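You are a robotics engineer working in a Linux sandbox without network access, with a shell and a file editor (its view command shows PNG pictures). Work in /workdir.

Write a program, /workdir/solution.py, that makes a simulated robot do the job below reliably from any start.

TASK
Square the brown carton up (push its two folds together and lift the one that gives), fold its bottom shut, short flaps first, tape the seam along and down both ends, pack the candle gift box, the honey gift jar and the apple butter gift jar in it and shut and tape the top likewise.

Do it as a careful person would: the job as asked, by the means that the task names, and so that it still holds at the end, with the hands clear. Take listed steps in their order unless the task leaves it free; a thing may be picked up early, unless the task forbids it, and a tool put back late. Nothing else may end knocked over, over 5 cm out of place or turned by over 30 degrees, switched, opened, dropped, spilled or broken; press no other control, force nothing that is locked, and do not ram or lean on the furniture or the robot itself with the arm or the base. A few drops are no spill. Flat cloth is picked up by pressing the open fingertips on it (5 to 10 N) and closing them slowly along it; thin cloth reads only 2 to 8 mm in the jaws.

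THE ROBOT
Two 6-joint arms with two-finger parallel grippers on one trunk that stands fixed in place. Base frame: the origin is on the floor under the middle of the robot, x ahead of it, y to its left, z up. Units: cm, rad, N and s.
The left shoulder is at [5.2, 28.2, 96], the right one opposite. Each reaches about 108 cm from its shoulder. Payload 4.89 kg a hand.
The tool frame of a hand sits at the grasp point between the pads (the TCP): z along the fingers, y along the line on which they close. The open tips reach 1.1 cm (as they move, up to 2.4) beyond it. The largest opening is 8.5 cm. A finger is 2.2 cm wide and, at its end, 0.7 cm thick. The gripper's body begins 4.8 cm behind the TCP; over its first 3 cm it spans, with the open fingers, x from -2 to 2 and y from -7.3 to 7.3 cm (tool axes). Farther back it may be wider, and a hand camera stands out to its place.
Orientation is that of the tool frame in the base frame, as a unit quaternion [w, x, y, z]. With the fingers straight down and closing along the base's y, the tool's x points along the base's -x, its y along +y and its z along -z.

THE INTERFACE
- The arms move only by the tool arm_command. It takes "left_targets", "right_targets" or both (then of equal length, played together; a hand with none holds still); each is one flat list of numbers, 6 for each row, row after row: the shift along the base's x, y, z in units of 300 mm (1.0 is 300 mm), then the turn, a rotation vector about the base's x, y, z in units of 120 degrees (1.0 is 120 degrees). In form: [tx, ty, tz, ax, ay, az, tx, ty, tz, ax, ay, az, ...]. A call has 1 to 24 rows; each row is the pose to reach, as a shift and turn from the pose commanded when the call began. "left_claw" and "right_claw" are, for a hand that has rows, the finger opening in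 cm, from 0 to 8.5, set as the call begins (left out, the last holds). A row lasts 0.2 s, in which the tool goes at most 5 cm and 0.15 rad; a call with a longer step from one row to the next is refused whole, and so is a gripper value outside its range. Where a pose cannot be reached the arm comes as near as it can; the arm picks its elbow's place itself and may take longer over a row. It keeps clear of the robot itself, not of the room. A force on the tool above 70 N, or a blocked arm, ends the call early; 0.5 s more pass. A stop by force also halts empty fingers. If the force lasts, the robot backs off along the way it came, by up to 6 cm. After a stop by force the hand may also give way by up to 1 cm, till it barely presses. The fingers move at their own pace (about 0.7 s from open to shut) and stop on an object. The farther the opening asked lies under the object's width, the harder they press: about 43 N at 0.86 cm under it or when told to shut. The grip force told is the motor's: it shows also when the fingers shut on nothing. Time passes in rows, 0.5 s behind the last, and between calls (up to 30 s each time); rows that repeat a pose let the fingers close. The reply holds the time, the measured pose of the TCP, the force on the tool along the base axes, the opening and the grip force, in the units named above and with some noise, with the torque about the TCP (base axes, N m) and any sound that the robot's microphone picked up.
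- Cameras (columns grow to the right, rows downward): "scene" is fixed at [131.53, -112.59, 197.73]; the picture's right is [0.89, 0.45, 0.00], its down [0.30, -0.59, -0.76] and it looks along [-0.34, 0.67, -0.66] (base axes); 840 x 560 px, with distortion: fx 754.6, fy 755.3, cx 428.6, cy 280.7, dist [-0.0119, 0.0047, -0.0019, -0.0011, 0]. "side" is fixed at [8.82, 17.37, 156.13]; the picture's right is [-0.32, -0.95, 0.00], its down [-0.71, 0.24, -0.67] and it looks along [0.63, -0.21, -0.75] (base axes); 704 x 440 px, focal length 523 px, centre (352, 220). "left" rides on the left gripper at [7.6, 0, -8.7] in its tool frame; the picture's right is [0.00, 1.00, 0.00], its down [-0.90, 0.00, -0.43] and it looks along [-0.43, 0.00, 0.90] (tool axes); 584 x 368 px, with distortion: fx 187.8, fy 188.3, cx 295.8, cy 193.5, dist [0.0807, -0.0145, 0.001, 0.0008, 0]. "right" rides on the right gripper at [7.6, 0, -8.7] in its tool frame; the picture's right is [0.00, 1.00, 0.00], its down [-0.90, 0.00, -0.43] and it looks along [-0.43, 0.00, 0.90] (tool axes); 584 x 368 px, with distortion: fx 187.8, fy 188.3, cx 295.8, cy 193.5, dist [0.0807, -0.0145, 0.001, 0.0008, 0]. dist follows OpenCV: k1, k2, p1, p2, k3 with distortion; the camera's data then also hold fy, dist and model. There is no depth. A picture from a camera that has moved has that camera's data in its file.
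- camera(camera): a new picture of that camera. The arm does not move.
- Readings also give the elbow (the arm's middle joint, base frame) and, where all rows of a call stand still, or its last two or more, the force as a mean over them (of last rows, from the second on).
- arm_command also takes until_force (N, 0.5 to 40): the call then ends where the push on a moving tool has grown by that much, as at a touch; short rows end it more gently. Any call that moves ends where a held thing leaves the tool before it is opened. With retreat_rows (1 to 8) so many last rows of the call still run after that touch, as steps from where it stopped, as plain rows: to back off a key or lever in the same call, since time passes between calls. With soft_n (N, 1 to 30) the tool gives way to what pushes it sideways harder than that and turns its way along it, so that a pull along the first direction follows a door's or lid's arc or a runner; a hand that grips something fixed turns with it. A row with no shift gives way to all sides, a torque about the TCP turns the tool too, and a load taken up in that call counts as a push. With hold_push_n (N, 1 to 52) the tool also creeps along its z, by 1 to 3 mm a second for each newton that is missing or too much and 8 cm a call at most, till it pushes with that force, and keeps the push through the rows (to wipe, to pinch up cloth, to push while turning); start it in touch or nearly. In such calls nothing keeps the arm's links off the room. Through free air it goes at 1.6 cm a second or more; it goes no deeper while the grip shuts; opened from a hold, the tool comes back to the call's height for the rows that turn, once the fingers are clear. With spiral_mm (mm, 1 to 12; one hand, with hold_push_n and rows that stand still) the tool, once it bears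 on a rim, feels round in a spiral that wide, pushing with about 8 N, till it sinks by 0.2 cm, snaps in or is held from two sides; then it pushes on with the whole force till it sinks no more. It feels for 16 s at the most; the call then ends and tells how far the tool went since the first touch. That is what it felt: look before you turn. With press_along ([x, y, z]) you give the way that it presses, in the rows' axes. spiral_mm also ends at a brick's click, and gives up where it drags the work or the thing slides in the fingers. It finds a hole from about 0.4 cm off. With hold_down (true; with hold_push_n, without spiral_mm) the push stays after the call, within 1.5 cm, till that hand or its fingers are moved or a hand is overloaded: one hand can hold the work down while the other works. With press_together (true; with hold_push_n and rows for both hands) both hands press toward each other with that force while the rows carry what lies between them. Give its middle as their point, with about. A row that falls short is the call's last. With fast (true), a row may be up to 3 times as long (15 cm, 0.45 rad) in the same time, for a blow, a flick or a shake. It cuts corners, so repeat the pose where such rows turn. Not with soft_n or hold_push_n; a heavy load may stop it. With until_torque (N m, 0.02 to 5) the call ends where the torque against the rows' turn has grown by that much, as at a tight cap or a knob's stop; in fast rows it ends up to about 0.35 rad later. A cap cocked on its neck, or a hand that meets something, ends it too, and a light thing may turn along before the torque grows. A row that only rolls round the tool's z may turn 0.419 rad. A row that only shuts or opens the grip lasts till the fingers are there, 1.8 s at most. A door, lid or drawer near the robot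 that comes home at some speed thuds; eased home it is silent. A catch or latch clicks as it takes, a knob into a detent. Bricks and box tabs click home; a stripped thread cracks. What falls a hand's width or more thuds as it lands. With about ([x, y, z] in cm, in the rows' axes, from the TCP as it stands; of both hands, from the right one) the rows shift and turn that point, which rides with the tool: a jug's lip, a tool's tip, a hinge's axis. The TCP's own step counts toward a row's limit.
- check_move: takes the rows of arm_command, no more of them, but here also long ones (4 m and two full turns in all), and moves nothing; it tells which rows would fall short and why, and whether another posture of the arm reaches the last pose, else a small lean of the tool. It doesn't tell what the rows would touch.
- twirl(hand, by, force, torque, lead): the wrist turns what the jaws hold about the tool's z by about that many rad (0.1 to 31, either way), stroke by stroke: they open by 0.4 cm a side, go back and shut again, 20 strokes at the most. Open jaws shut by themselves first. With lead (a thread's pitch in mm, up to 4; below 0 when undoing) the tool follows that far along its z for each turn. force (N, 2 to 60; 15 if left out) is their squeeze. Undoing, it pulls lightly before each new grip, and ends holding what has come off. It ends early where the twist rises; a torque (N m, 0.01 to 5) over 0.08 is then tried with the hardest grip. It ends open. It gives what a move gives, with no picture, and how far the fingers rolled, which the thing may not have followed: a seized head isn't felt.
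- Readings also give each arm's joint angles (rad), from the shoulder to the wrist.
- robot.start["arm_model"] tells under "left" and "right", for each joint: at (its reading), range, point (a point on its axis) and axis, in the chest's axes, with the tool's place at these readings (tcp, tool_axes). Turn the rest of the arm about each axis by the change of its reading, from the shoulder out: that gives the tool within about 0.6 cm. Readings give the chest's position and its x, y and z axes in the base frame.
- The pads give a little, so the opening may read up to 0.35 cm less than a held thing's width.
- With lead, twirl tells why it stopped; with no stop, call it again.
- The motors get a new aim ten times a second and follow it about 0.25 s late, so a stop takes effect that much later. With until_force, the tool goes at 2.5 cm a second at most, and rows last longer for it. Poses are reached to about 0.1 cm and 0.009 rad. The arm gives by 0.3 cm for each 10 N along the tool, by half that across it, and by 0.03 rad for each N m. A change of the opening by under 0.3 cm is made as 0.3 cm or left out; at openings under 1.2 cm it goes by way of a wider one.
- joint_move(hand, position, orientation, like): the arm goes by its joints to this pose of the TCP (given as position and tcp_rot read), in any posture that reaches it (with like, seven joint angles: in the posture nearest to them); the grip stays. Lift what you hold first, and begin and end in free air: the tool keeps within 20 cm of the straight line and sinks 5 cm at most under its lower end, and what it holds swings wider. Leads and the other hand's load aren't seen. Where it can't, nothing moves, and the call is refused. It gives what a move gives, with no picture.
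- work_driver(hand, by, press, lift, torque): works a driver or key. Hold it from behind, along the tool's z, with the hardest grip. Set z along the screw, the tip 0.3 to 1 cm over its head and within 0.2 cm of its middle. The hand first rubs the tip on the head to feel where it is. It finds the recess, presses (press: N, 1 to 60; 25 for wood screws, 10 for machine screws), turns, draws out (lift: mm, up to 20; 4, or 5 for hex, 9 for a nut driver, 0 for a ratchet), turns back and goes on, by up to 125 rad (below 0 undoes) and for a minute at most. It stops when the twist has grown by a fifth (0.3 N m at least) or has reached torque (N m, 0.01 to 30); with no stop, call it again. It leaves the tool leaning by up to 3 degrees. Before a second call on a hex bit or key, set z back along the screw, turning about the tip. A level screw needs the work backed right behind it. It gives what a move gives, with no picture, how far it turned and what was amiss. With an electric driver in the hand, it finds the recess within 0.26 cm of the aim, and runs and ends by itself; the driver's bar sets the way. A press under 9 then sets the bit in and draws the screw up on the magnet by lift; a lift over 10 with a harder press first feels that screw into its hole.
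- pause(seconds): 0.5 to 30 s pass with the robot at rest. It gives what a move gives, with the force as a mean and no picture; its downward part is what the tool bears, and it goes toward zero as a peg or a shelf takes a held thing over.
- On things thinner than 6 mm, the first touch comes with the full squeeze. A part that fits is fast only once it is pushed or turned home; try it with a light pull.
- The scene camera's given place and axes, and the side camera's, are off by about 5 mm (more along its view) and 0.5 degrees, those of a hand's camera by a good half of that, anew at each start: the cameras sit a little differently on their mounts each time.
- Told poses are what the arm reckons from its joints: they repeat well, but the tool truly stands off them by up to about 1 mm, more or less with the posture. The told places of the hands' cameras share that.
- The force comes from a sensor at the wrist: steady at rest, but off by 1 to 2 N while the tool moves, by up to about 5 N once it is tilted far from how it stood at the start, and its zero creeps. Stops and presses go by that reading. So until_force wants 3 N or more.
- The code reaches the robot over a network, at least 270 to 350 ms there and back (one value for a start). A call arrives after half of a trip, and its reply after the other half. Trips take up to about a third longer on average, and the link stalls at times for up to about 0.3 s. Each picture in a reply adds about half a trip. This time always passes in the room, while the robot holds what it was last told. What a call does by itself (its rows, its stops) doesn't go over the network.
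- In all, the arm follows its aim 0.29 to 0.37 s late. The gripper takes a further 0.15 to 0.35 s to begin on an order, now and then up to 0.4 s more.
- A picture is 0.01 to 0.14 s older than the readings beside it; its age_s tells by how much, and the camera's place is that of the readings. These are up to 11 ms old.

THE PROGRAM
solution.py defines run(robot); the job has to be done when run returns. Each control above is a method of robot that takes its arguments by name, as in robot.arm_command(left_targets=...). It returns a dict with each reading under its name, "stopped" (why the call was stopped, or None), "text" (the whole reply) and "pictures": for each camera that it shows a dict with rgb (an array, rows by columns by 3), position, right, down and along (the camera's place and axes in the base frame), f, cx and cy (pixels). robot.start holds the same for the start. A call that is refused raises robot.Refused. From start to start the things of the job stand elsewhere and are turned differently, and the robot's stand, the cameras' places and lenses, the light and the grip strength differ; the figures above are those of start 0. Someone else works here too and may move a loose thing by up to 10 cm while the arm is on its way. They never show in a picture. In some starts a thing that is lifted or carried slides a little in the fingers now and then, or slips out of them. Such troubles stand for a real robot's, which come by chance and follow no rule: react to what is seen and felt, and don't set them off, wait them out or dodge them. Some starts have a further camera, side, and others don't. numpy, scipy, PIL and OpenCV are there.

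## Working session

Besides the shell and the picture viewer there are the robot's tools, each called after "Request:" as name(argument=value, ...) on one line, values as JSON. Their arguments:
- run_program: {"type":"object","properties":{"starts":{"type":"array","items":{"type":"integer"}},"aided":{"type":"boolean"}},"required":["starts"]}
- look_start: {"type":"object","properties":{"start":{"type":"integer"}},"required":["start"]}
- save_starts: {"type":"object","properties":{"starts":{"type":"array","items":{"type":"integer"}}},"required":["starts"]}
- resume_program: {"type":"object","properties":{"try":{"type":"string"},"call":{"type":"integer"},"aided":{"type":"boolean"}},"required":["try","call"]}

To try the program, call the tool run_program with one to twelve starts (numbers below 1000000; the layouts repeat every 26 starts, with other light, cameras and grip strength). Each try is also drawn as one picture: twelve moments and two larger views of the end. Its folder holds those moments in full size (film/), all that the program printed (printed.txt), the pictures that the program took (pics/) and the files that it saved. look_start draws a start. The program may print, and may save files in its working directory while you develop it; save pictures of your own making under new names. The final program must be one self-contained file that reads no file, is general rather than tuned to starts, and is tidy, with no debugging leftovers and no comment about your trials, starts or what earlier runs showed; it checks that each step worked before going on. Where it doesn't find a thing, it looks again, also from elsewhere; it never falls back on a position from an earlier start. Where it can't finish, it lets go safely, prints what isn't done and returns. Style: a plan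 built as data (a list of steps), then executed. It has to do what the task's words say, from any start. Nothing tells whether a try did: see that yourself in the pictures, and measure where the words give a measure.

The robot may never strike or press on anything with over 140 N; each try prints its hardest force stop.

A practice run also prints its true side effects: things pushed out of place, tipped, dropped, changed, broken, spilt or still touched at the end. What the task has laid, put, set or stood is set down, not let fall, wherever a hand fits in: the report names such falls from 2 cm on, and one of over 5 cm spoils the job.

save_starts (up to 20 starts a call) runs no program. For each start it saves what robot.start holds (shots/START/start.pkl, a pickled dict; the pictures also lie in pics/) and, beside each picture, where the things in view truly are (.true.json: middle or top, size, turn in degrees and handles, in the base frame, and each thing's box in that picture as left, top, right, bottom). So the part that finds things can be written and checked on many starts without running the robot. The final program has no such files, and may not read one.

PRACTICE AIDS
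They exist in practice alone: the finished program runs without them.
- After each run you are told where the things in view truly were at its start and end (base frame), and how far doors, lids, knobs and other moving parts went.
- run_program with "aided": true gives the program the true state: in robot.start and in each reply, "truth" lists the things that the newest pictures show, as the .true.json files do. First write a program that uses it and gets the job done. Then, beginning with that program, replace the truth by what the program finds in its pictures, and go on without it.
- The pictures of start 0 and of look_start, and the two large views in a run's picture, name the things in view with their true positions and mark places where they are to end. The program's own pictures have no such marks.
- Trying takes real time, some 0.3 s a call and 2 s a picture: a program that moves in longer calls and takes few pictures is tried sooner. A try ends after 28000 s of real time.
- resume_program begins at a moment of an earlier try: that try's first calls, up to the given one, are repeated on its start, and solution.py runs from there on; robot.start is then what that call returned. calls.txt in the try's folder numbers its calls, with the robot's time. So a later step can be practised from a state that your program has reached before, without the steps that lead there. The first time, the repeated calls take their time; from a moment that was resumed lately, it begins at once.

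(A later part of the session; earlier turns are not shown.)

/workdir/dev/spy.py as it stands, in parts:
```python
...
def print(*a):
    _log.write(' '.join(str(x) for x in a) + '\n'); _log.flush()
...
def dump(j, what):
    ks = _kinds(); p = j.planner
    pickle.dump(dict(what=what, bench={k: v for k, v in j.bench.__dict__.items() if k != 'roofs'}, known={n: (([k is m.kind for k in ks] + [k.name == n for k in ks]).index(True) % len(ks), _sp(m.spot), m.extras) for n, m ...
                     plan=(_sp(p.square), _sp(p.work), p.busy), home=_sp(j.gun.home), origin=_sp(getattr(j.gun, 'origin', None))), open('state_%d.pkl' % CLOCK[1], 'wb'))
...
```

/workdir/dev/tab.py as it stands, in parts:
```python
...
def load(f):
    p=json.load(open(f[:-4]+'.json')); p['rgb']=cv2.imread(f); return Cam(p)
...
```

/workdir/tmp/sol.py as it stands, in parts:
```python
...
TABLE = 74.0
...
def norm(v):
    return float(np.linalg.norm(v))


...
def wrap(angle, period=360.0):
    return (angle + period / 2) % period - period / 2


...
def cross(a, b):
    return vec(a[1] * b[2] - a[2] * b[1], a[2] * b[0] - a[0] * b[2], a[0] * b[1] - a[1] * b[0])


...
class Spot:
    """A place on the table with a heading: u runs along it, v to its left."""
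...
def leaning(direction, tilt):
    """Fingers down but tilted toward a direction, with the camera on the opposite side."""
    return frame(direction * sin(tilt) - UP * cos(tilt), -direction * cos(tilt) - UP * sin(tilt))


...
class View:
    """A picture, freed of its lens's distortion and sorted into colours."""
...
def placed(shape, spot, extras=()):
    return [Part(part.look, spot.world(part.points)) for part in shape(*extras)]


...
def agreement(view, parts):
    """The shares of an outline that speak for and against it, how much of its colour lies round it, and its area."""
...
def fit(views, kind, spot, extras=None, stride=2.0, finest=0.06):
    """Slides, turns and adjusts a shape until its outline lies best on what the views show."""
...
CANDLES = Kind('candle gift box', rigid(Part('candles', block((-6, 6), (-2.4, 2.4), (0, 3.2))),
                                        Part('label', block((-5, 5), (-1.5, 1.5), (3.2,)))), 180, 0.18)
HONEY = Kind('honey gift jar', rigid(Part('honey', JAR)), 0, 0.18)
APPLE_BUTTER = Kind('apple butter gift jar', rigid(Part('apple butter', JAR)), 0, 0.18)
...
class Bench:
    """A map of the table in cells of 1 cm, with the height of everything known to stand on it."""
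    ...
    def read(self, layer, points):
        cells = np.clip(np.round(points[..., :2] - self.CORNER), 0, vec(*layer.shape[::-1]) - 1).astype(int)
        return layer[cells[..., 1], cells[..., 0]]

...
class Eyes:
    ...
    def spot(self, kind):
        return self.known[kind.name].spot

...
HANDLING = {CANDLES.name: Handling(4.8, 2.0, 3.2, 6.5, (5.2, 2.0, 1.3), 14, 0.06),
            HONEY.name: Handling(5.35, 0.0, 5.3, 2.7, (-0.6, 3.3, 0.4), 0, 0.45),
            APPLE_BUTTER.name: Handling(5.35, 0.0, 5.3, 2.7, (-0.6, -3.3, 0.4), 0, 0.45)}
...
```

View /workdir/tmp/a.png

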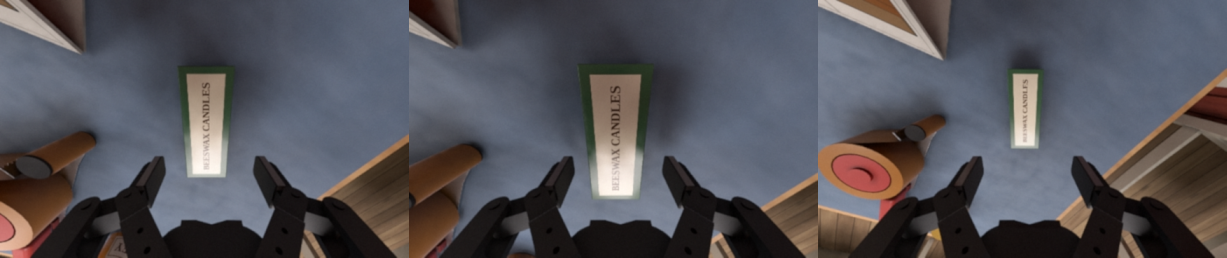

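```bash
cd /workdir; ls src; cat src/8a_gifts.py; cat tmp/near.py
```

```text
1_base.py
2_arms.py
3_sight.py
4_bench.py
5_eyes.py
6_poses.py
7_carton.py
8a_gifts.py
8b_gun.py
9_plan.py
# ---------------------------------------------------------------- handling the gifts

# How a hand may lean at a gift where it has no room to stand upright.
LEANS = (0, 15, -15, 30, -30)
# Ways to turn a lying jar up: the side of the hand's camera, the hand's lean toward the lid, and the turn.
UPENDINGS = ((1, 35, 90), (1, 20, 82), (1, 5, 67), (-1, 50, 90), (-1, 30, 70), (1, 0, 0), (-1, 0, 0))


def jar_pose(spot, side, lean, turn):
    """The hand on a jar that rests on the table with its lid raised by this turn."""
    R = leaning(-spot.u, lean - turn)
    middle = spot.at(z=JAR_RADIUS * cos(turn) + JAR_HEIGHT / 2 * sin(turn))
    return Pose(middle - 0.6 * R[:, 2], R if side > 0 else camera_over(R))


class Gifts:
    """Moves gifts out of the way, and packs them."""

    def __init__(self, arms, eyes, planner, carton):
        self.arms, self.eyes, self.planner, self.carton = arms, eyes, planner, carton
        self.lean = 0

    def grasps(self, kind, spot, lean):
        how = HANDLING[kind.name]
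        ways = [heading(spot.yaw + turn) for turn in range(0, 360, kind.period or 20)]
        return [Pose(spot.at(z=how.height) - way * how.offset, leaning(-way, lean)) for way in ways]

    def ease(self, hand, kind, pose):
        """The room that a hand has at a grasp, with a slight liking for its camera on the robot's side."""
        stations = [Station({hand: pose}), Station({hand: moved(pose, UP * 10)})]
        margins = self.planner.margins(stations, ('table', kind.name))
        return min(margins.min(), 5.0) - 0.5 * pose.R[:, 0] @ outward(hand, pose.p)

    def best_grasp(self, hand, kind, spot, lean):
        return max(self.grasps(kind, spot, lean), key=partial(self.ease, hand, kind))

    def ease_at(self, hand, kind, spot, lean):
        return self.ease(hand, kind, self.best_grasp(hand, kind, spot, lean))

    def access(self, hand, kind, spot):
        """How well a hand gets at a gift, and at which lean. It leans only to gain room that it lacks."""
        return max((min(self.ease_at(hand, kind, spot, lean), 1.5) - abs(lean) / 30, lean) for lean in LEANS)

    def hands_for(self, kind):
        """The hands that can take a gift where it is; the left one first, unless it is short of room."""
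        eases = {hand: self.access(hand, kind, self.eyes.spot(kind))[0] for hand in HANDS}
        if max(eases.values()) < -2:
            raise Trouble(f'no hand can get at the {kind.name}')
        return sorted((hand for hand in HANDS if eases[hand] >= -2), key=lambda hand: -eases[hand])

    def look_before_grasp(self, hand, kind, match):
        self.lean = self.access(hand, kind, match.spot)[1]
        return self.eyes.look_from({hand: moved(self.best_grasp(hand, kind, match.spot, self.lean), UP * 10)})

    def pick(self, hand, kind):
        """Takes a gift from above."""
        arms, how, before = self.arms, HANDLING[kind.name], self.eyes.spot(kind)
        arms.travel({other: aside(other) for other in HANDS if other != hand})
        spot = self.eyes.inspect(partial(self.look_before_grasp, hand, kind), kind, tolerance=2.0).spot
        if not spot.near(before, 1.5, 15) and self.access(hand, kind, spot)[0] < 0:
            raise Trouble(f'the {kind.name} has moved to where the {hand} hand has no room')
        grasp = max(self.grasps(kind, spot, self.lean), key=lambda pose: np.sum(pose.R * arms.aim[hand].R))
        arms.move({hand: moved(grasp, UP * 7)})
        for height in (3, 0):
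            arms.approach({hand: moved(grasp, UP * height)})
            near = fit(self.eyes.take(hand), kind, spot, stride=1.0)
            if not (near.sound and near.spot.near(spot, 1.2, 15)):
                raise Trouble(f'the {kind.name} is no longer under the hand')
        load = [(*(spot.at(sign * (how.radius - 2.7), 0, 2.7) - grasp.p) @ grasp.R, 3.0) for sign in (-1, 1)]
        arms.grip(hand, kind, how.width - 0.45, how.width, load)
        arms.shift(hand, UP * 3, step=1.5)

    def set_down(self, hand, kind, pose, height):
        self.arms.travel({hand: moved(pose, UP * height)})
        self.lower(hand, kind, pose, height)

    def lower(self, hand, kind, pose, height):
        """Lowers a gift until it stands, lets go only then, and rises again."""
        arms = self.arms
        if not arms.move({hand: moved(pose, -UP * 1.5)}, step=0.5, until=4.0) or arms.aim[hand].p[2] > pose.p[2] + 2.4:
            raise Trouble(f'the {kind.name} did not come to stand')
        arms.release(hand, HANDLING[kind.name].width + 0.9)
        arms.move({hand: moved(pose, UP * max(height, 9))}, step=2.0)

    def put_on_table(self, hand, kind, place, yaws=range(0, 180, 30)):
        spots = [Spot(*place[:2], yaw) for yaw in (yaws if kind.period else [0])]
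        spot = max(spots, key=partial(self.ease_at, hand, kind, lean=self.lean))
        self.set_down(hand, kind, self.best_grasp(hand, kind, spot, self.lean), 3)
        self.eyes.expect(kind, spot)

    def put_down_held(self):
        for hand, kind in self.arms.held.items():
            if kind and kind.name in HANDLING:
                self.put_on_table(hand, kind, next(self.planner.parkings(kind, hand), self.eyes.spot(kind).p))

    def pick_upright(self, kind):
        """Takes a gift with an upright hand and tells which. A hand that has to lean first moves it to a free place."""
        for _ in range(3):
            hand = self.hands_for(kind)[0]
            self.pick(hand, kind)
            if not self.lean:
                return hand
            self.put_on_table(hand, kind, next(self.planner.parkings(kind, hand, -math.inf), self.eyes.spot(kind).p))
        raise Trouble(f'there is no room to take the {kind.name} with an upright hand')

    def stand_up(self, kind, spot):
        """Takes a jar that lies on its side and sets it on a free place, turned up as far as there is room for."""
        def ease(hand, pose):
            stations = [Station({hand: pose}), Station({hand: moved(pose, UP * 4 - pose.R[:, 2] * 5)})]
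            over_table = self.planner.margins(stations, (kind.name,))[0]
            return min(*self.planner.margins(stations, ('table', kind.name)), 2.0, 4 * over_table)

        def worth(choice):
            hand, (side, lean, turn) = choice
            return 2 * ease(hand, jar_pose(spot, side, lean, 0)) + turn / 90

        arms, width = self.arms, HANDLING[kind.name].width
        hand, (side, lean, turn) = max(itertools.product(HANDS, UPENDINGS), key=worth)
        taken, place = jar_pose(spot, side, lean, 0), next(self.planner.parkings(kind, hand), None)
        if ease(hand, taken) < -1 or place is None:
            raise Trouble(f'there is no room to stand the {kind.name} up')
        stood = max((jar_pose(Spot(*place[:2], yaw), side, lean, turn) for yaw in range(0, 360, 20)),
                    key=lambda pose: ease(hand, pose) + 0.1 * room(hand, pose))
        arms.travel({hand: moved(taken, UP * 4 - taken.R[:, 2] * 5)}, {hand: 8.5})
        arms.approach({hand: taken})
        arms.grip(hand, kind, width - 0.6, width, [(0, 0, 0.6, 4.0)])
        arms.shift(hand, UP * 4, step=1.5)
        self.set_down(hand, kind, stood, 3)
        self.eyes.expect(kind, Spot(*place[:2]))
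        arms.lose(hand, kind)

    def recover(self, kind):
        """Finds a gift that a hand has lost, sees how it lies, and stands it up if it is a jar on its side."""
        eyes, kinds = self.eyes, landings(kind)
        for _ in range(3) if kind.name in self.arms.lost else ():
            eyes.hunt(*kinds)
            hand, match = self.hands_for(kind)[0], eyes.known[kind.name]
            views = eyes.look_over(hand, match.spot.p, 22) + self.look_before_grasp(hand, kind, match)
            if not eyes.seek(views, *kinds):
                raise Trouble(f'the {kind.name} is not to be seen where it fell')
            if eyes.known[kind.name].kind is kind:
                return
            self.stand_up(kind, lid_end(views, kind, eyes.spot(kind)))

    def set_aside(self, kind):
        for hand in self.hands_for(kind):
            place = next(self.planner.parkings(kind, hand), None)
            if place is not None:
                self.pick(hand, kind)
                self.put_on_table(hand, kind, place)
                if not self.eyes.inspect_from(hand, self.arms.aim[hand], kind).near(Spot(*place[:2]), 2.5):
                    raise Trouble(f'the {kind.name} is not where it was put')
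                return
        raise Trouble(f'there is no free place for the {kind.name}')

    def clear_the_way(self):
        """Sets aside the gifts that stand where the carton and the hands will be."""
        for kind in sorted(GOODS, key=lambda kind: -norm(self.eyes.spot(kind).p - self.planner.work.p)):
            self.recover(kind)
            if self.planner.in_the_way(kind):
                self.set_aside(kind)

    def look_inside(self, hand, kind, spot):
        """How far a gift in the carton lies from its place there; None if it is not in the carton."""
        how = HANDLING[kind.name]
        views = self.eyes.look_from({hand: moved(packed_pose(spot, kind.name), UP * OVER_FLAPS)})
        floor = self.eyes.bench.footprint(spot.world(block((-9.5, 9.5), (-6, 6), (0,))))
        match = search(views, kind._replace(least=how.shown), floor, spot.yaw + 90)
        return match.spot.p - spot.at(how.place[0], how.place[1] - how.offset) if match.sound else None

    def reseat(self, hand, kind, spot, off):
        """Lifts a gift that has slipped into the carton near its place, and sets it down properly."""
        arms, how, pose = self.arms, HANDLING[kind.name], packed_pose(spot, kind.name)
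        arms.move({hand: moved(pose, off + UP * 9)}, claws={hand: how.width + 1.6})
        arms.approach({hand: moved(pose, off - UP * 0.3)})
        arms.grip(hand, kind, how.width - 0.45, how.width, ())
        arms.move({hand: moved(pose, off + UP * 4)}, {hand: moved(pose, UP * 4)})
        self.lower(hand, kind, pose, OVER_FLAPS)

    def pack(self, kind):
        spot, hand = self.carton.settle(UPRIGHT).spot, self.hands_for(kind)[0]
        off = self.look_inside(hand, kind, spot) if self.eyes.astray(kind) else None
        if off is None:
            self.recover(kind)
            hand = self.pick_upright(kind)
            self.set_down(hand, kind, packed_pose(spot, kind.name), OVER_FLAPS)
        elif self.arms.lost.pop(kind.name, None) and norm(off) < 2.5:
            self.reseat(hand, kind, spot, off)
        if self.look_inside(hand, kind, spot) is None:
            raise Trouble(f'the {kind.name} is not to be seen in the carton')


import cv2,numpy as np,json,glob,os,sys
exec(open('/workdir/tmp/sol.py').read())
d='/workdir/runs/082_start108/pics/'
fs=sorted(glob.glob(d+'*.png'),key=lambda f:int(os.path.basename(f)[:3]))
b=Bench(); ims=[]
for f in fs[-22:]:
    j=json.load(open(f[:-4]+'.json'))
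    if j['position'][1]>-80: continue
    j['rgb']=cv2.imread(f)[...,::-1]; v=View(j,b)
    m=fit([v],CANDLES,Spot(68.3,-101.9,30),stride=1.0)
    print(os.path.basename(f),np.round(j['position']),m.spot.p[:2].round(1),round(m.spot.yaw),m.sound,agreement(v,placed(CANDLES.shape,m.spot)).round(2))
    if len(ims)<3: ims.append(cv2.resize(cv2.imread(f),None,fx=.7,fy=.7,interpolation=cv2.INTER_AREA))
cv2.imwrite('/workdir/tmp/a.png',np.hstack(ims))
```

```bash
cd /workdir; cat src/3_sight.py; cat dev/b.sh
```

```text
# ---------------------------------------------------------------- seeing

TABLE_COLOUR = vec(103, 114, 135)
Part = namedtuple('Part', 'look points')
Kind = namedtuple('Kind', 'name shape period least extras bounds', defaults=((), ()))
Match = namedtuple('Match', 'kind spot extras score sound')

# How much a pixel of each colour speaks for or against its belonging to a thing.
LOOKS = {
    'carton': {'card': 1, 'amber': 1, 'table': -1},
    'candles': {'green': 1, 'table': -1, 'amber': -0.5, 'red': -0.5},
    'label': {'pale': 1, 'table': -1},
    'honey': {'amber': 1, 'gleam': 1, 'table': -1, 'green': -0.5},
    'apple butter': {'red': 1, 'table': -1, 'green': -0.5, 'card': -0.3},
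    'red plastic': {'red': 1, 'table': -1, 'card': -0.5, 'amber': -0.3},
    'tape': {'amber': 1, 'table': -0.5, 'card': -0.5, 'red': 0.3},
    'held tape': {'amber': 1, 'table': -0.5, 'card': -0.3, 'red': -0.3},
    'shaded tape': {'amber': 1, 'card': 0.4, 'table': -1},
}


def colour_classes(rgb):
    """For each colour that matters, how surely each pixel has it. The table top serves as the white balance."""
    pixels = rgb.astype(np.float32) + 4
    sample = pixels[::4, ::4].reshape(-1, 3)
    sample = sample[(sample[:, 2] > 1.1 * sample[:, 0]) & (sample[:, 1] > 40) & (sample[:, 1] < 215)]
    if len(sample) > 300:
        gain = TABLE_COLOUR / np.median(sample, axis=0)
        pixels *= np.clip(gain / gain[1], 0.9, 1.1).astype(np.float32)
    r, b = np.log(pixels[..., 0] / pixels[..., 1]), np.log(pixels[..., 2] / pixels[..., 1])
    lit = ramp(pixels.max(axis=2), 25, 50)
    red = ramp(r + 0.5 * np.minimum(b, 0), 0.22, 0.42) * lit
    amber = ramp(-b, 0.48, 0.64) * ramp(r, -0.08, -0.02) * (1 - red) * lit
    return {'red': red, 'amber': amber,
            'card': ramp(r - b, 0.2, 0.42) * ramp(r, 0.05, 0.13) * np.clip(1 - red - amber, 0, 1) * lit,
            'green': ramp(-r, 0.06, 0.16) * ramp(-b, -0.02, 0.1) * lit,
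            'table': ramp(b - r, 0.0, 0.18) * ramp(b, 0.02, 0.08) * ramp(r, -0.27, -0.21) * ramp(-r, -0.08, 0.0) * lit,
            'pale': ramp(pixels.min(axis=2), 120, 160) * ramp(r - b, 0.0, 0.06) * ramp(b - r, -0.4, -0.3),
            'gleam': ramp(pixels[..., :2].min(axis=2), 205, 235) * ramp(-b, 0.12, 0.25) * (1 - amber),
            'blueness': b, 'light': pixels.mean(axis=2)}


class View:
    """A picture, freed of its lens's distortion and sorted into colours."""

    def __init__(self, picture, bench, trust=1.0):
        self.eye, self.bench, self.trust = vec(*picture['position']), bench, trust
        self.axes = np.array([picture['right'], picture['down'], picture['along']], float)
        self.focal, self.centre = vec(picture['f'], picture.get('fy', picture['f'])), vec(picture['cx'], picture['cy'])
        lens = np.array([[self.focal[0], 0, self.centre[0]], [0, self.focal[1], self.centre[1]], [0, 0, 1]])
        rgb = cv2.undistort(np.ascontiguousarray(picture['rgb']), lens, vec(*picture.get('dist', [0] * 5)))
        self.colours, self.size, self.evidences = colour_classes(rgb), vec(*rgb.shape[1::-1]), {}

    def blanked(self, things):
        """The view without the colours of the pixels that these things cover."""
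        shown = np.ones(self.colours['light'].shape, np.uint8)
        for pixels in map(self.project, things):
            pixels = pixels[np.abs(pixels).max(axis=1) < 3000]
            if len(pixels):
                cv2.fillConvexPoly(shown, cv2.convexHull(pixels.astype(np.int32)), 0)
        view = copy.copy(self)
        view.colours, view.evidences = {name: layer * shown for name, layer in self.colours.items()}, {}
        return view

    def project(self, points):
        """Pixel places of points; those behind the camera land far outside the picture."""
        seen = (points - self.eye) @ self.axes.T
        depth = seen[..., 2:]
        return np.where(depth > 1, seen[..., :2] / np.maximum(depth, 1) * self.focal + self.centre, -1e5)

    def on_level(self, pixels, z):
        """Where the rays through pixels meet a level plane; those that never do land far away."""
        rays = ((pixels - self.centre) / self.focal) @ self.axes[:2] + self.axes[2]
        return self.eye + rays * ((z - self.eye[2]) / np.minimum(rays[..., 2:], -1e-3))

    def sample(self, layer, points):
        """A layer of the picture, read at a grid of points."""
        pixels = self.project(points).astype(np.float32)
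        return cv2.remap(layer, pixels[..., 0], pixels[..., 1], cv2.INTER_LINEAR)

    def evidence(self, look):
        """Each pixel's vote. Brown counts for the carton only where the table, not the floor, lies behind it."""
        if look not in self.evidences:
            votes = sum(weight * self.colours[colour] for colour, weight in LOOKS[look].items())
            if look == 'carton':
                pixels = np.dstack(np.meshgrid(np.arange(self.size[0]), np.arange(self.size[1])))
                before_table = self.bench.read(self.bench.plain, self.on_level(pixels, TABLE))
                votes = np.where(before_table, votes, np.minimum(votes, 0))
            self.evidences[look] = votes.astype(np.float32)
        return self.evidences[look]

    def outline(self, parts, border=2):
        """For each look of a shape: the pixels that it covers, and the votes there."""
        parts = [part for part in parts if part.look in LOOKS]
        corners = [self.project(part.points) for part in parts]
        if min(c.min() for c in corners) < -3000 or max(c.max() for c in corners) > 3000:
            return []
        low = np.maximum(np.vstack(corners).min(axis=0) - border, 0).astype(int)
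        high = np.minimum(np.vstack(corners).max(axis=0) + border + 1, self.size).astype(int)
        if (high - low).min() < 4:
            return []
        masks = {}
        for part, points in zip(parts, corners):
            mask = masks.setdefault(part.look, np.zeros((high - low)[::-1], np.uint8))
            hull = cv2.convexHull(np.round((points - low) * 16).astype(np.int32))
            cv2.fillConvexPoly(mask, hull, 255, cv2.LINE_AA, 4)
        return [(mask.astype(np.float32) / 255, self.evidence(look)[low[1]:high[1], low[0]:high[0]])
                for look, mask in masks.items()]


def placed(shape, spot, extras=()):
    return [Part(part.look, spot.world(part.points)) for part in shape(*extras)]


def extent(match):
    return np.vstack([part.points for part in placed(match.kind.shape, match.spot, match.extras)])


def agreement(view, parts):
    """The shares of an outline that speak for and against it, how much of its colour lies round it, and its area."""
    depth = (parts[0].points.mean(axis=0) - view.eye) @ view.axes[2]
    width = int(np.clip(1.5 * view.focal[0] / max(depth, 1), 3, 25))
    layers = view.outline(parts, width + 1)
    area = sum(mask.sum() for mask, _ in layers)
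    if area < 20:
        return vec(0, 0, 0, 0)
    whole = np.maximum.reduce([mask for mask, _ in layers])
    rim = cv2.dilate(whole, np.ones((2 * width + 1,) * 2, np.uint8)) - cv2.dilate(whole, np.ones((3, 3), np.uint8))
    return vec(sum((mask * np.maximum(votes, 0)).sum() for mask, votes in layers) / area,
               sum((mask * np.maximum(-votes, 0)).sum() for mask, votes in layers) / area,
               (rim * np.maximum(layers[0][1], 0)).sum() / (rim.sum() + 1e-6), area * (depth / view.focal[0]) ** 2)


def judge(views, kind, spot, extras):
    """How well a thing at this spot agrees with the views; those in which the spot is hidden count little."""
    parts = placed(kind.shape, spot, extras)
    shares = np.array([agreement(view, parts) for view in views])
    weights = [view.trust * min(1.0, 2 * share[:2].sum()) ** 2 + 1e-6 for view, share in zip(views, shares)]
    filled, missing, spilled, _ = np.average(shares, 0, weights)
    explained = sum(view.trust * share[3] * (share[0] - share[1] - share[2]) for view, share in zip(views, shares))
    return Match(kind, spot, extras, explained, filled - missing - spilled > max(kind.least, 0.45 * filled))


def fit(views, kind, spot, extras=None, stride=2.0, finest=0.06):
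    """Slides, turns and adjusts a shape until its outline lies best on what the views show."""
    extras = kind.extras if extras is None else extras
    areas = [sum(mask.sum() for mask, _ in view.outline(placed(kind.shape, spot, extras))) for view in views]
    used = [(view, view.trust / area) for view, area in zip(views, areas) if area > 20]

    def score(state):
        parts = placed(kind.shape, spot.step(*state[:3]), state[3:])
        return sum(weight * float((mask * votes).sum()) for view, weight in used for mask, votes in view.outline(parts))

    limits = [(-15, 15), (-15, 15), (-90, 90) if kind.period else (0, 0), *kind.bounds]
    state = climb(score, vec(0, 0, 0, *extras), (1, 1, 4, *[8] * len(extras)), limits, stride, finest)
    return judge(views, kind, spot.step(*state[:3]), tuple(state[3:]))


def best_of(matches):
    return max(matches, key=lambda match: (match.sound, match.score))


def search(views, kind, free, yaw=0.0):
    """The best fit of a thing anywhere on the free cells of the table, turned by half its period at the most."""
    def rank(match):
        return bool(bench.read(free & (bench.inset > -2), extent(match).mean(axis=0))), match.sound, match.score

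    bench, parts = views[0].bench, kind.shape(*kind.extras)
    overhang = np.ptp(np.vstack([part.points for part in parts])[:, 0]) / 4
    allowed = free & (bench.inset > np.where(bench.ground < 0, -overhang, -2))
    centres = [part.points.mean(axis=0) for part in parts[:2] if part.look == parts[0].look]
    cells = Bench.CELLS + UP * centres[0][2]
    votes = sum(view.trust * view.sample(np.maximum(view.evidence(parts[0].look), 0), cells) for view in views)
    votes = cv2.GaussianBlur(votes * allowed, (0, 0), np.ptp(parts[0].points, axis=0)[:2].min() / 3)
    rough = []
    for _ in range(5):
        peak = cells[np.unravel_index(votes.argmax(), votes.shape)]
        votes[np.linalg.norm(cells - peak, axis=2) < 6] = 0
        for centre in centres:
            seeds = [Spot(*peak[:2], yaw + wrap(turn, kind.period or 360)).step(*-centre[:2])
                     for turn in range(0, kind.period or 1, 12)]
            seed = max(seeds, key=lambda spot: judge(views, kind, spot, kind.extras).score)
            rough.append(fit(views, kind, seed, finest=0.9))
    best = max(rough, key=rank)
    match = fit(views, kind, best.spot, best.extras, stride=1.0)
    return match._replace(sound=all(rank(match)[:2]))


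# ---------------------------------------------------------------- the shapes of the things

def block(us, vs, zs):
    return np.array(list(itertools.product(us, vs, zs)), float)


def drum(u, v, radius, zs):
    return np.array([(u + radius * cos(a), v + radius * sin(a), z) for a in range(0, 360, 20) for z in zs])


def rigid(*parts):
    return lambda: parts


def card_block(us, vs, zs):
    return rigid(Part('carton', block(us, vs, zs)))


def tube_shape(angle):
    """The carton lying on a long wall, its end walls at this angle to the table."""
    base = block((-END, END), (-HALF_TUBE, HALF_TUBE), (0,))
    roof = base + vec(2 * HALF_WIDTH * cos(angle), 0, 2 * HALF_WIDTH * sin(angle) + 2 * BOARD)
    return [Part('carton', np.vstack([base, roof]))]


def standing_shape(hinge, short_left, short_right, long_near, long_far):
    """The carton standing, with the upper flaps hinged at this height and folded inward by these angles."""
    parts = [Part('carton', block((-END, END), (-SIDE, SIDE), (0.4, hinge)))]
    for sign, short, long in ((-1, short_left, long_near), (1, short_right, long_far)):
        flaps = ([block((sign * (END - r * sin(short)),), (-7.3, 7.3), (hinge - 0.3 + r * cos(short),))
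                  for r in (0, FLAP)],
                 [block((-10.9, 10.9), (sign * (SIDE - r * sin(long)),), (hinge + r * cos(long),)) for r in (0, FLAP)])
        parts += [Part('carton', np.vstack(edges)) for edges in flaps]
    return parts


def standing_carton(hinge):
    return Kind('carton', partial(standing_shape, hinge), 180, 0.33, (0, 0, 0, 0), [(-70, 90)] * 4)


# The heights of the upper hinges of the standing carton.
BOTTOM_HINGE, TOP_HINGE = 18.45, 11.2
FLAT = Kind('carton', card_block((-HALF_FLAT, HALF_FLAT), (-HALF_TUBE, HALF_TUBE), (0, 1.0)), 180, 0.45)
TUBE = Kind('carton', tube_shape, 180, 0.33, (85,), [(2, 105)])
LYING = Kind('carton', card_block((-END, END), (-HALF_TUBE, WALL / 2 + BOARD), (0, 2 * SIDE)), 180, 0.3)
BOTTOM_UP, UPRIGHT = standing_carton(BOTTOM_HINGE), standing_carton(TOP_HINGE)

JAR_RADIUS, JAR_HEIGHT = 2.65, 6.0
JAR = drum(0, 0, JAR_RADIUS, (0.3, JAR_HEIGHT))
CANDLES = Kind('candle gift box', rigid(Part('candles', block((-6, 6), (-2.4, 2.4), (0, 3.2))),
                                        Part('label', block((-5, 5), (-1.5, 1.5), (3.2,)))), 180, 0.18)
HONEY = Kind('honey gift jar', rigid(Part('honey', JAR)), 0, 0.18)
APPLE_BUTTER = Kind('apple butter gift jar', rigid(Part('apple butter', JAR)), 0, 0.18)


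def landings(kind):
    """The ways in which a gift may lie after a fall: a jar also on its side."""
    lying = kind.shape()[0]._replace(points=JAR[:, ::-1] + (-JAR_HEIGHT / 2 - 0.15, 0, JAR_RADIUS))
    return [kind] if kind is CANDLES else [kind, kind._replace(shape=rigid(lying), period=180)]


# The tape gun: its x runs from the middle of the handle toward the roller, its z away from its side plate.
GUN_HALF_WIDTH, ROLL, ROLLER, ROLLER_RADIUS = 2.9, vec(12.7, 2.9, 0), vec(23.35, -3.45, 0), 1.25
HUB = Part('red plastic', drum(*ROLL[:2], 3.8, (2.4,)))
HANDLE = Part('red plastic', block((-6.2, 6.9), (-1.0, 1.0), (-1.6, 1.6)))
TAPE = Part('tape', drum(*ROLL[:2], 5.65, (-2.4, 2.4)))
NOSE = Part('unseen', drum(*ROLLER[:2], 1.3, (-GUN_HALF_WIDTH, GUN_HALF_WIDTH)))


def gun_rest(roll, pitch):
    """The gun's frame over its spot, when it is rolled about its handle and its front is raised."""
    R = spin(vec(0, -1, 0), pitch) @ spin(vec(1, 0, 0), roll)
    lowest = min((part.points @ R[2]).min() for part in (HANDLE, TAPE, NOSE))
    return Pose(vec(ROLL[0] - ROLL @ R[0], 0, -lowest), R)


def resting_gun(rest, least, *parts):
    """The gun on the table, with the parts that are in sight then."""
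    return Kind('tape gun', rigid(*(Part(part.look, rest.p + part.points @ rest.R.T) for part in parts)), 360, least)


def beside_plate(part):
    return part.points[part.points[:, 1] > ROLL[1]] * vec(1, 1, -1)


ON_PLATE, ON_NOSE = gun_rest(0, 0), gun_rest(-90, -51.6)
GUN = resting_gun(ON_PLATE, 0.33, HUB, HANDLE, TAPE, NOSE)
GUN_PLATE_UP = resting_gun(gun_rest(180, 0), 0.25, HANDLE._replace(points=np.minimum(HANDLE.points, 4.5)),
                           HUB._replace(points=beside_plate(HUB)), Part('shaded tape', beside_plate(TAPE)), NOSE)
GUN_ON_EDGE = resting_gun(gun_rest(-90, 23), 0.25, HANDLE, TAPE, NOSE._replace(look='shaded tape'))
GUN_ON_NOSE = resting_gun(ON_NOSE, 0.25, HANDLE, TAPE, NOSE._replace(look='shaded tape'))
GUNS = (GUN, GUN_PLATE_UP, GUN_ON_EDGE, GUN_ON_NOSE)


#!/bin/bash
# b.sh ['{opt}' [experiment file]] -> solution.py with spy (dev); b.sh final -> plain
cd /workdir; cat src/[0-9]*.py > tmp/sol.py; cat tmp/sol.py > solution.py
if [ "$1" != final ]; then echo "OPT = ${1:-{\}}" >> solution.py; cat dev/spy.py >> solution.py; fi
if [ -n "$2" ]; then cat dev/$2 >> solution.py; fi
python3 -c "import ast;ast.parse(open('/workdir/solution.py').read())"
```

```bash
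cd /workdir; for d in runs/082_start*; do echo "== $d"; cat $d/printed.txt | cut -c1-170; done; ls runs/082_start91; head -5 runs/082_start91/calls.txt; cat src/5_eyes.py
```

```text
== runs/082_start101
pack the honey gift jar: the honey gift jar is no longer under the hand
The carton is packed and taped.
== runs/082_start102
The carton is packed and taped.
== runs/082_start108
clear the way: the apple butter gift jar is no longer under the hand
pack the candle gift box: the candle gift box is no longer under the hand
pack the candle gift box: the candle gift box is no longer under the hand
pack the candle gift box: the candle gift box is no longer under the hand
pack the candle gift box: the candle gift box is no longer under the hand
pack the candle gift box: the candle gift box is no longer under the hand
Not done: pack the candle gift box; pack the honey gift jar; pack the apple butter gift jar; fold the short top flaps; fold the long top flaps; tape the top; leave the ta
== runs/082_start129
clear the way: the candle gift box is no longer under the hand
The carton is packed and taped.
== runs/082_start89
The carton is packed and taped.
== runs/082_start91
clear the way: the honey gift jar is no longer under the hand
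The carton is packed and taped.
== runs/082_start92
clear the way: the candle gift box is no longer under the hand
clear the way: the apple butter gift jar has slipped from the left hand
tape the top: the tape gun has slid too far in the fingers
The carton is packed and taped.
== runs/082_start93
clear the way: the candle gift box is no longer under the hand
The carton is packed and taped.
== runs/082_start94
The carton is packed and taped.
== runs/082_start95
tape the bottom: the tape gun has slipped from the right hand
The carton is packed and taped.
== runs/082_start97
pack the candle gift box: the candle gift box is no longer under the hand
pack the candle gift box: the candle gift box has moved to where the left hand has no room
The carton is packed and taped.
== runs/082_start99
clear the way: the candle gift box is no longer under the hand
The carton is packed and taped.
calls.txt
film
film.png
pics
printed.txt
solution.py
1 0.2 s camera
2 0.8 s camera
3 1.4 s camera
4 2.0 s camera
5 6.4 s arm_command
# ---------------------------------------------------------------- finding the things

GOODS = (CANDLES, HONEY, APPLE_BUTTER)
# From how high, and from how far short of each quarter of the table, it is surveyed.
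SURVEYS = ((46, 15), (50, 28), (36, 10))


def printed_end(views, spot):
    """The flat carton's spot, heading for the end with the printed wall: that is the fold which can rise."""
    grid = np.dstack([*np.meshgrid(np.arange(2, 14, 0.15), np.arange(-4.5, 4.5, 0.15)), np.full((60, 80), 1.2)])

    def roughness(way):
        total = 0.0
        for view in views:
            light, card = (view.sample(view.colours[name], way.world(grid)) for name in ('light', 'card'))
            shown = cv2.erode(cv2.blur(card, (9, 9)), disc(4)) > 0.6
            detail = np.abs(light - cv2.blur(light, (9, 9))) / (light + 10)
            total += float(detail[shown].sum()) / max(shown.sum(), 1000)
        return total

    return max((spot, spot.step(yaw=180)), key=roughness)


def lid_end(views, kind, spot):
    """A lying jar's spot, heading for its lid, which is darker than honey and lighter than apple butter."""
    band = [[(u, JAR_RADIUS * sin(a), JAR_RADIUS * (1 + cos(a))) for a in range(-50, 51, 10)]
            for u in np.arange(1.9, 3, 0.2)]

    def light(way):
        lights = np.array([view.sample(view.colours['light'], way.world(band)) for view in views])
        votes = np.array([view.sample(view.evidence(kind.shape()[0].look), way.world(band)) for view in views])
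        return np.percentile(lights[votes >= min(votes.max(), 0.5)], 35)

    return (min if kind is HONEY else max)((spot, spot.step(yaw=180)), key=light)


class Eyes:
    """Finds the things in pictures and keeps where they are."""

    def __init__(self, robot, arms, bench):
        self.robot, self.arms, self.bench = robot, arms, bench
        self.fixed = [camera for camera in robot.start['pictures'] if camera not in HANDS]
        self.known, self.views = {}, []

    def take(self, *cameras):
        return [View(self.robot.camera(camera=camera)['pictures'][camera], self.bench, 1.0 if camera in HANDS else 0.3)
                for camera in cameras]

    def look_over(self, hand, place, height):
        """Pictures of a place from two points above it."""
        poses = overlook(hand, place, height + 8, 12), overlook(hand, place, height)
        return [view for pose in poses for view in self.look_from({hand: pose})]

    def look_from(self, goals):
        """Pictures by the hands from these poses, one after the other if the arms would be in each other's way."""
        goals = {hand: self.arms.raised(hand, pose) for hand, pose in goals.items()}
        if len(goals) > 1 and self.arms.free_route(goals) is None:
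            return [view for hand, pose in goals.items() for view in self.look_from({hand: pose})]
        self.arms.travel(goals, dict.fromkeys(goals, 8.5))
        return self.take(*goals)

    def only_for(self, name, views):
        """The views without the other things, whose colours could be taken for those of a small thing."""
        others = [points for other, points in self.bench.things.items() if other != name]
        return views if name == 'carton' else [view.blanked(others) for view in views]

    def keep(self, match):
        self.known[match.kind.name] = match
        self.bench.note(match.kind.name, extent(match))

    def expect(self, kind, spot, extras=None):
        """Notes where a thing should be now that it has been handled."""
        self.keep(Match(kind, spot, kind.extras if extras is None else extras, 0.0, False))

    def spot(self, kind):
        return self.known[kind.name].spot

    def astray(self, kind):
        """Whether a thing has been in a hand since it was last seen on the table."""
        return kind.name not in self.bench.things

    def survey(self, height, short):
        """Pictures of the whole table: of each quarter by a free hand, and by the fixed cameras."""
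        cells = Bench.CELLS[self.bench.top & Bench.NEAR]
        along = np.linalg.svd(cells - cells.mean(axis=0), full_matrices=False)[2][0]
        quarters = [part.mean(axis=0) for part in np.array_split(cells[np.argsort(cells @ along * along[1])], 4)]
        views = []
        for right, left in ((0, 2), (1, 3)):
            views += self.look_from({hand: overlook(hand, quarters[index], height, short)
                                     for hand, index in (('left', left), ('right', right)) if not self.arms.held[hand]})
        return views + self.take(*self.fixed)

    def searches(self, views, kinds):
        """The best fit for each form of a thing, wherever no other thing is known to be."""
        name, free = kinds[0].name, Bench.NEAR.copy()
        for other, points in self.bench.things.items():
            if other != name:
                free &= depth_inside(~self.bench.footprint(points)) > 1.5
        yaw = self.known[name].spot.yaw if name in self.known else 0.0
        return [search(views, kind, free, yaw) for kind in kinds]

    def seek(self, views, *kinds):
        """Looks for a thing anywhere in the views, and tells whether it is found."""
        match = best_of(self.searches(self.only_for(kinds[0].name, views), kinds))
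        if match.sound:
            self.keep(match)
        return match.sound

    def hunt(self, *kinds):
        """Finds a thing that is not where it was: over the place where a hand lost it, or else by surveys."""
        name = kinds[0].name
        lost = self.arms.lost.get(name)
        if lost and self.seek(self.look_over(*lost, 42) + self.take(*self.fixed), *kinds):
            return
        if not any(self.seek(self.survey(*survey), *kinds) for survey in SURVEYS):
            raise Trouble(f'the {name} is not to be found')

    def take_stock(self):
        """Maps the table and finds all that the job needs."""
        views = self.take(*HANDS, *self.fixed)
        self.bench.find_top(views)
        self.bench.find_obstacles()
        for survey in SURVEYS:
            views += self.survey(*survey)
            self.bench.find_top(views)
            missing = [kind.name for kind in (FLAT, GUN, *GOODS) if not self.seek(views, kind)]
            if not missing:
                self.bench.find_obstacles()
                self.expect(FLAT, printed_end(views, self.spot(FLAT)))
                return
        raise Trouble('not found: ' + ', '.join(missing))

    def sees_tape(self, spot, top):
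        """Whether the last look from both ends shows a strip, unlike the card beside it, along and down both."""
        def contrast(view, track):
            grid = spot.world([[(u, v, z) for v in (-1, 0, 1, -5.5, -4.5, -3.5, 3.5, 4.5, 5.5)] for u, z in track])
            layers = view.sample(view.colours['blueness'], grid), np.log(view.sample(view.colours['light'], grid) + 1)
            return sum(np.abs(np.median(layer[:, :3], axis=1) - np.median(layer[:, 3:], axis=1)) for layer in layers)

        seam = np.max([contrast(view, [(u, top) for u in range(-10, 11, 2)]) for view in self.views], axis=0)
        tabs = [contrast(view, [(side * END, top - down) for down in (1.5, 2.5, 3.5)])
                for view, side in zip(self.views, (-1, 1))]
        return min(seam.min(), np.min(tabs)) > 0.15

    def inspect(self, look, *kinds, tolerance=3.0):
        """Sees a thing in the near views that `look` takes of its last known place, and follows it if it has moved."""
        for _ in range(4):
            before = self.known[kinds[0].name]
            views = self.views = self.only_for(kinds[0].name, look(before))
            match = best_of([fit(views, kind, before.spot, before.extras if kind is before.kind else None)
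                             for kind in kinds])
            if match.kind is not kinds[0]:
                match = best_of([match, *self.searches(views, kinds)])
            if match.sound:
                self.keep(match)
                if match.spot.near(before.spot, tolerance, 12) and match.kind is before.kind:
                    return match
            elif not self.seek(views + self.take(*self.fixed), *kinds):
                self.hunt(*kinds)
        raise Trouble(f'the {kinds[0].name} is not to be seen as it should be')

    def inspect_from(self, hand, pose, kind):
        return self.inspect(lambda _: self.look_from({hand: pose}), kind).spot
```

```bash
cd /workdir; grep -n "HANDLING =" -B3 -A6 src/*.py; grep -n "^TABLE\b" src/*.py; ls runs/082_start91/pics | head -20; cat runs/082_start91/pics/$(ls runs/082_start91/pics | grep left.json | sed -n 5p); ls runs | tail -50
```

```text
src/6_poses.py-126-# How each gift is held: its width, the TCP's place on it, its radius. How it is packed: the TCP's place in the carton,
src/6_poses.py-127-# the tool's tilt, and the least share of it that shows its colour there.
src/6_poses.py-128-Handling = namedtuple('Handling', 'width offset height radius place tilt shown')
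src/6_poses.py:129:HANDLING = {CANDLES.name: Handling(4.8, 2.0, 3.2, 6.5, (5.2, 2.0, 1.3), 14, 0.06),
src/6_poses.py-130-            HONEY.name: Handling(5.35, 0.0, 5.3, 2.7, (-0.6, 3.3, 0.4), 0, 0.45),
src/6_poses.py-131-            APPLE_BUTTER.name: Handling(5.35, 0.0, 5.3, 2.7, (-0.6, -3.3, 0.4), 0, 0.45)}
src/6_poses.py-132-OVER_FLAPS = TOP_HINGE + FLAP + 2
src/6_poses.py-133-
src/6_poses.py-134-
src/6_poses.py-135-def packed_pose(spot, name):
src/1_base.py:19:TABLE = 74.0
000_left.json
000_left.png
000_right.json
000_right.png
000_scene.json
000_scene.png
000_side.json
000_side.png
001_left.json
001_left.png
002_right.json
002_right.png
003_scene.json
003_scene.png
004_side.json
004_side.png
007_left.json
007_left.png
008_right.json
008_right.png
{"position": [33.03, -23.38, 97.89], "right": [0.6439, 0.7651, 0.0009], "down": [0.6889, -0.5803, 0.4343], "along": [0.3328, -0.279, -0.9008], "f": 187.8, "cx": 295.8, "cy": 193.5, "fy": 188.3, "dist": [0.0807, -0.0145, 0.001, 0.0008, 0], "model": "radial", "age_s": 0.031}076_start54
076_start55
076_start57
076_start58
076_start59
076_start60
076_start61
076_start62
076_start63
076_start64
077_start66
077_start67
077_start68
077_start69
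077_start70
077_start71
077_start72
077_start73
077_start74
077_start75
077_start76
077_start78
078_start103
078_start79
078_start80
078_start81
078_start82
078_start83
078_start84
078_start85
078_start86
078_start87
078_start88
078_start90
079_start1
079_start82
080_start82
081_start82
082_start101
082_start102
082_start108
082_start129
082_start89
082_start91
082_start92
082_start93
082_start94
082_start95
082_start97
082_start99
```

```bash
cd /workdir; cat > tmp/near2.py <<'E'
import cv2,numpy as np,json,glob,os,sys,pickle
exec(open('/workdir/tmp/sol.py').read())
out=[]
for d in sorted(glob.glob('/workdir/runs/07[3-9]_*')+glob.glob('/workdir/runs/08*')):
    for f in sorted(glob.glob(d+'/pics/*.json')):
        if not f.endswith(('left.json','right.json')): continue
        j=json.load(open(f))
        y=np.array(j['right']); dn=np.array(j['down']); al=np.array(j['along'])
        z=-0.43*dn+0.9*al; z/=np.linalg.norm(z); x=np.cross(y,z)
        p=np.array(j['position'])-7.6*x+8.7*z
        if z[2]>-0.8: continue
        h=p[2]-TABLE
        for name,hh in (('c',3.2),('j',5.3)):
            for up in (0,3):
                if abs(h-hh-up)<0.42:
                    out.append((f,name,up,p,x,y,z))
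pickle.dump(out,open('/workdir/tmp/near2.pkl','wb'))
print(len(out))
import collections
print(collections.Counter((o[1],o[2]) for o in out))
E
python3 tmp/near2.py; grep -n "def leaning" -A8 src/*.py
```

```text
695
Counter({('j', 3): 219, ('j', 0): 210, ('c', 3): 138, ('c', 0): 128})
src/2_arms.py:92:def leaning(direction, tilt):
src/2_arms.py-93-    """Fingers down but tilted toward a direction, with the camera on the opposite side."""
src/2_arms.py-94-    return frame(direction * sin(tilt) - UP * cos(tilt), -direction * cos(tilt) - UP * sin(tilt))
src/2_arms.py-95-
src/2_arms.py-96-
src/2_arms.py-97-def camera_over(R):
src/2_arms.py-98-    """The same fingers with the camera on the other side."""
src/2_arms.py-99-    return R @ np.diag([-1.0, -1.0, 1.0])
src/2_arms.py-100-
```

```bash
cd /workdir; cat > tmp/near3.py <<'E'
import cv2,numpy as np,json,glob,os,sys,pickle
exec(open('/workdir/tmp/sol.py').read())
out=pickle.load(open('/workdir/tmp/near2.pkl','rb'))
b=Bench(); res=[]
for f,name,up,p,x,y,z in out:
    j=json.load(open(f)); j['rgb']=cv2.imread(f[:-5]+'.png')[...,::-1]; v=View(j,b)
    # way: grasp = spot - way*offset ; leaning(-way): x axis = +way
    way=x.copy(); way[2]=0; way/=np.linalg.norm(way)
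    best=None
    for kind in ([CANDLES] if name=='c' else [HONEY,APPLE_BUTTER]):
        s=Spot(*(p+way*HANDLING[kind.name].offset)[:2], math.degrees(math.atan2(way[1],way[0])) if name=='c' else 0)
        m=fit([v],kind,s,stride=1.0)
        a=agreement(v,placed(kind.shape,m.spot))
        r=(f.split('runs/')[1][:-5],kind.name[:5],up,float(norm(m.spot.p-s.p)),float(wrap(m.spot.yaw-s.yaw,360)),bool(m.sound),a[:3],m.score)
        if best is None or r[-1]>best[-1]: best=r
    res.append(best)
pickle.dump(res,open('/workdir/tmp/near3.pkl','wb'))
for r in res:
    if not r[5] or r[3]>0.9 or (r[6][0]-r[6][1]-r[6][2])<0.25: print(r[0].replace('/pics/',' '),r[1],r[2],round(r[3],2),round(r[4]),r[5],r[6].round(2))
E
time python3 tmp/near3.py
```

```text
073_start51 169_left candl 3 15.32 -2 False [0.02 0.71 0.05]
075_start51 092_left candl 3 7.78 0 True [0.4  0.01 0.  ]
076_start54 075_left apple 3 7.27 0 True [0.47 0.01 0.  ]
076_start57 340_left honey 3 15.04 0 False [0.   0.12 0.  ]
076_start59 369_left honey 3 15.12 0 False [0.   0.56 0.  ]
076_start61 320_left candl 3 15.66 -20 False [0.15 0.32 0.  ]
076_start63 307_left honey 3 15.22 0 False [0.   0.41 0.  ]
077_start74 044_left honey 3 9.71 0 True [0.69 0.02 0.  ]
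077_start76 312_left candl 3 6.02 -3 True [0.48 0.02 0.  ]
078_start82 333_right candl 0 0.34 0 True [0.25 0.   0.  ]
078_start82 385_right apple 3 7.97 0 True [0.91 0.   0.  ]
078_start86 064_left honey 3 7.0 0 False [0. 0. 0.]
078_start88 062_left candl 3 6.26 0 True [0.53 0.   0.  ]
079_start82 140_right candl 0 0.2 0 True [0.24 0.   0.  ]
082_start101 312_left apple 3 14.87 0 False [0.12 0.05 0.01]
082_start108 023_right apple 3 4.95 0 True [0.87 0.08 0.  ]
082_start108 344_right candl 0 0.0 -1 False [0.24 0.07 0.  ]
082_start108 363_right candl 0 0.14 0 False [0.22 0.07 0.  ]
082_start108 383_right candl 0 0.14 0 False [0.24 0.07 0.  ]
082_start108 402_right candl 0 0.14 0 False [0.23 0.07 0.  ]
082_start108 421_right candl 0 0.09 0 False [0.24 0.07 0.  ]
082_start129 022_left candl 3 15.03 4 False [0.   0.63 0.  ]
082_start91 044_right apple 3 14.46 0 False [0.03 0.04 0.  ]
082_start92 022_left candl 3 7.28 1 False [0.15 0.04 0.  ]
082_start93 024_left candl 3 7.65 0 True [0.49 0.01 0.  ]
082_start94 022_left honey 3 9.5 0 True [0.74 0.01 0.  ]
082_start97 301_left candl 3 9.38 0 True [0.47 0.03 0.  ]
082_start99 042_left candl 3 16.5 -1 False [0. 0. 0.]
real	0m45.669s
user	0m43.662s
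sys	0m1.934s
```

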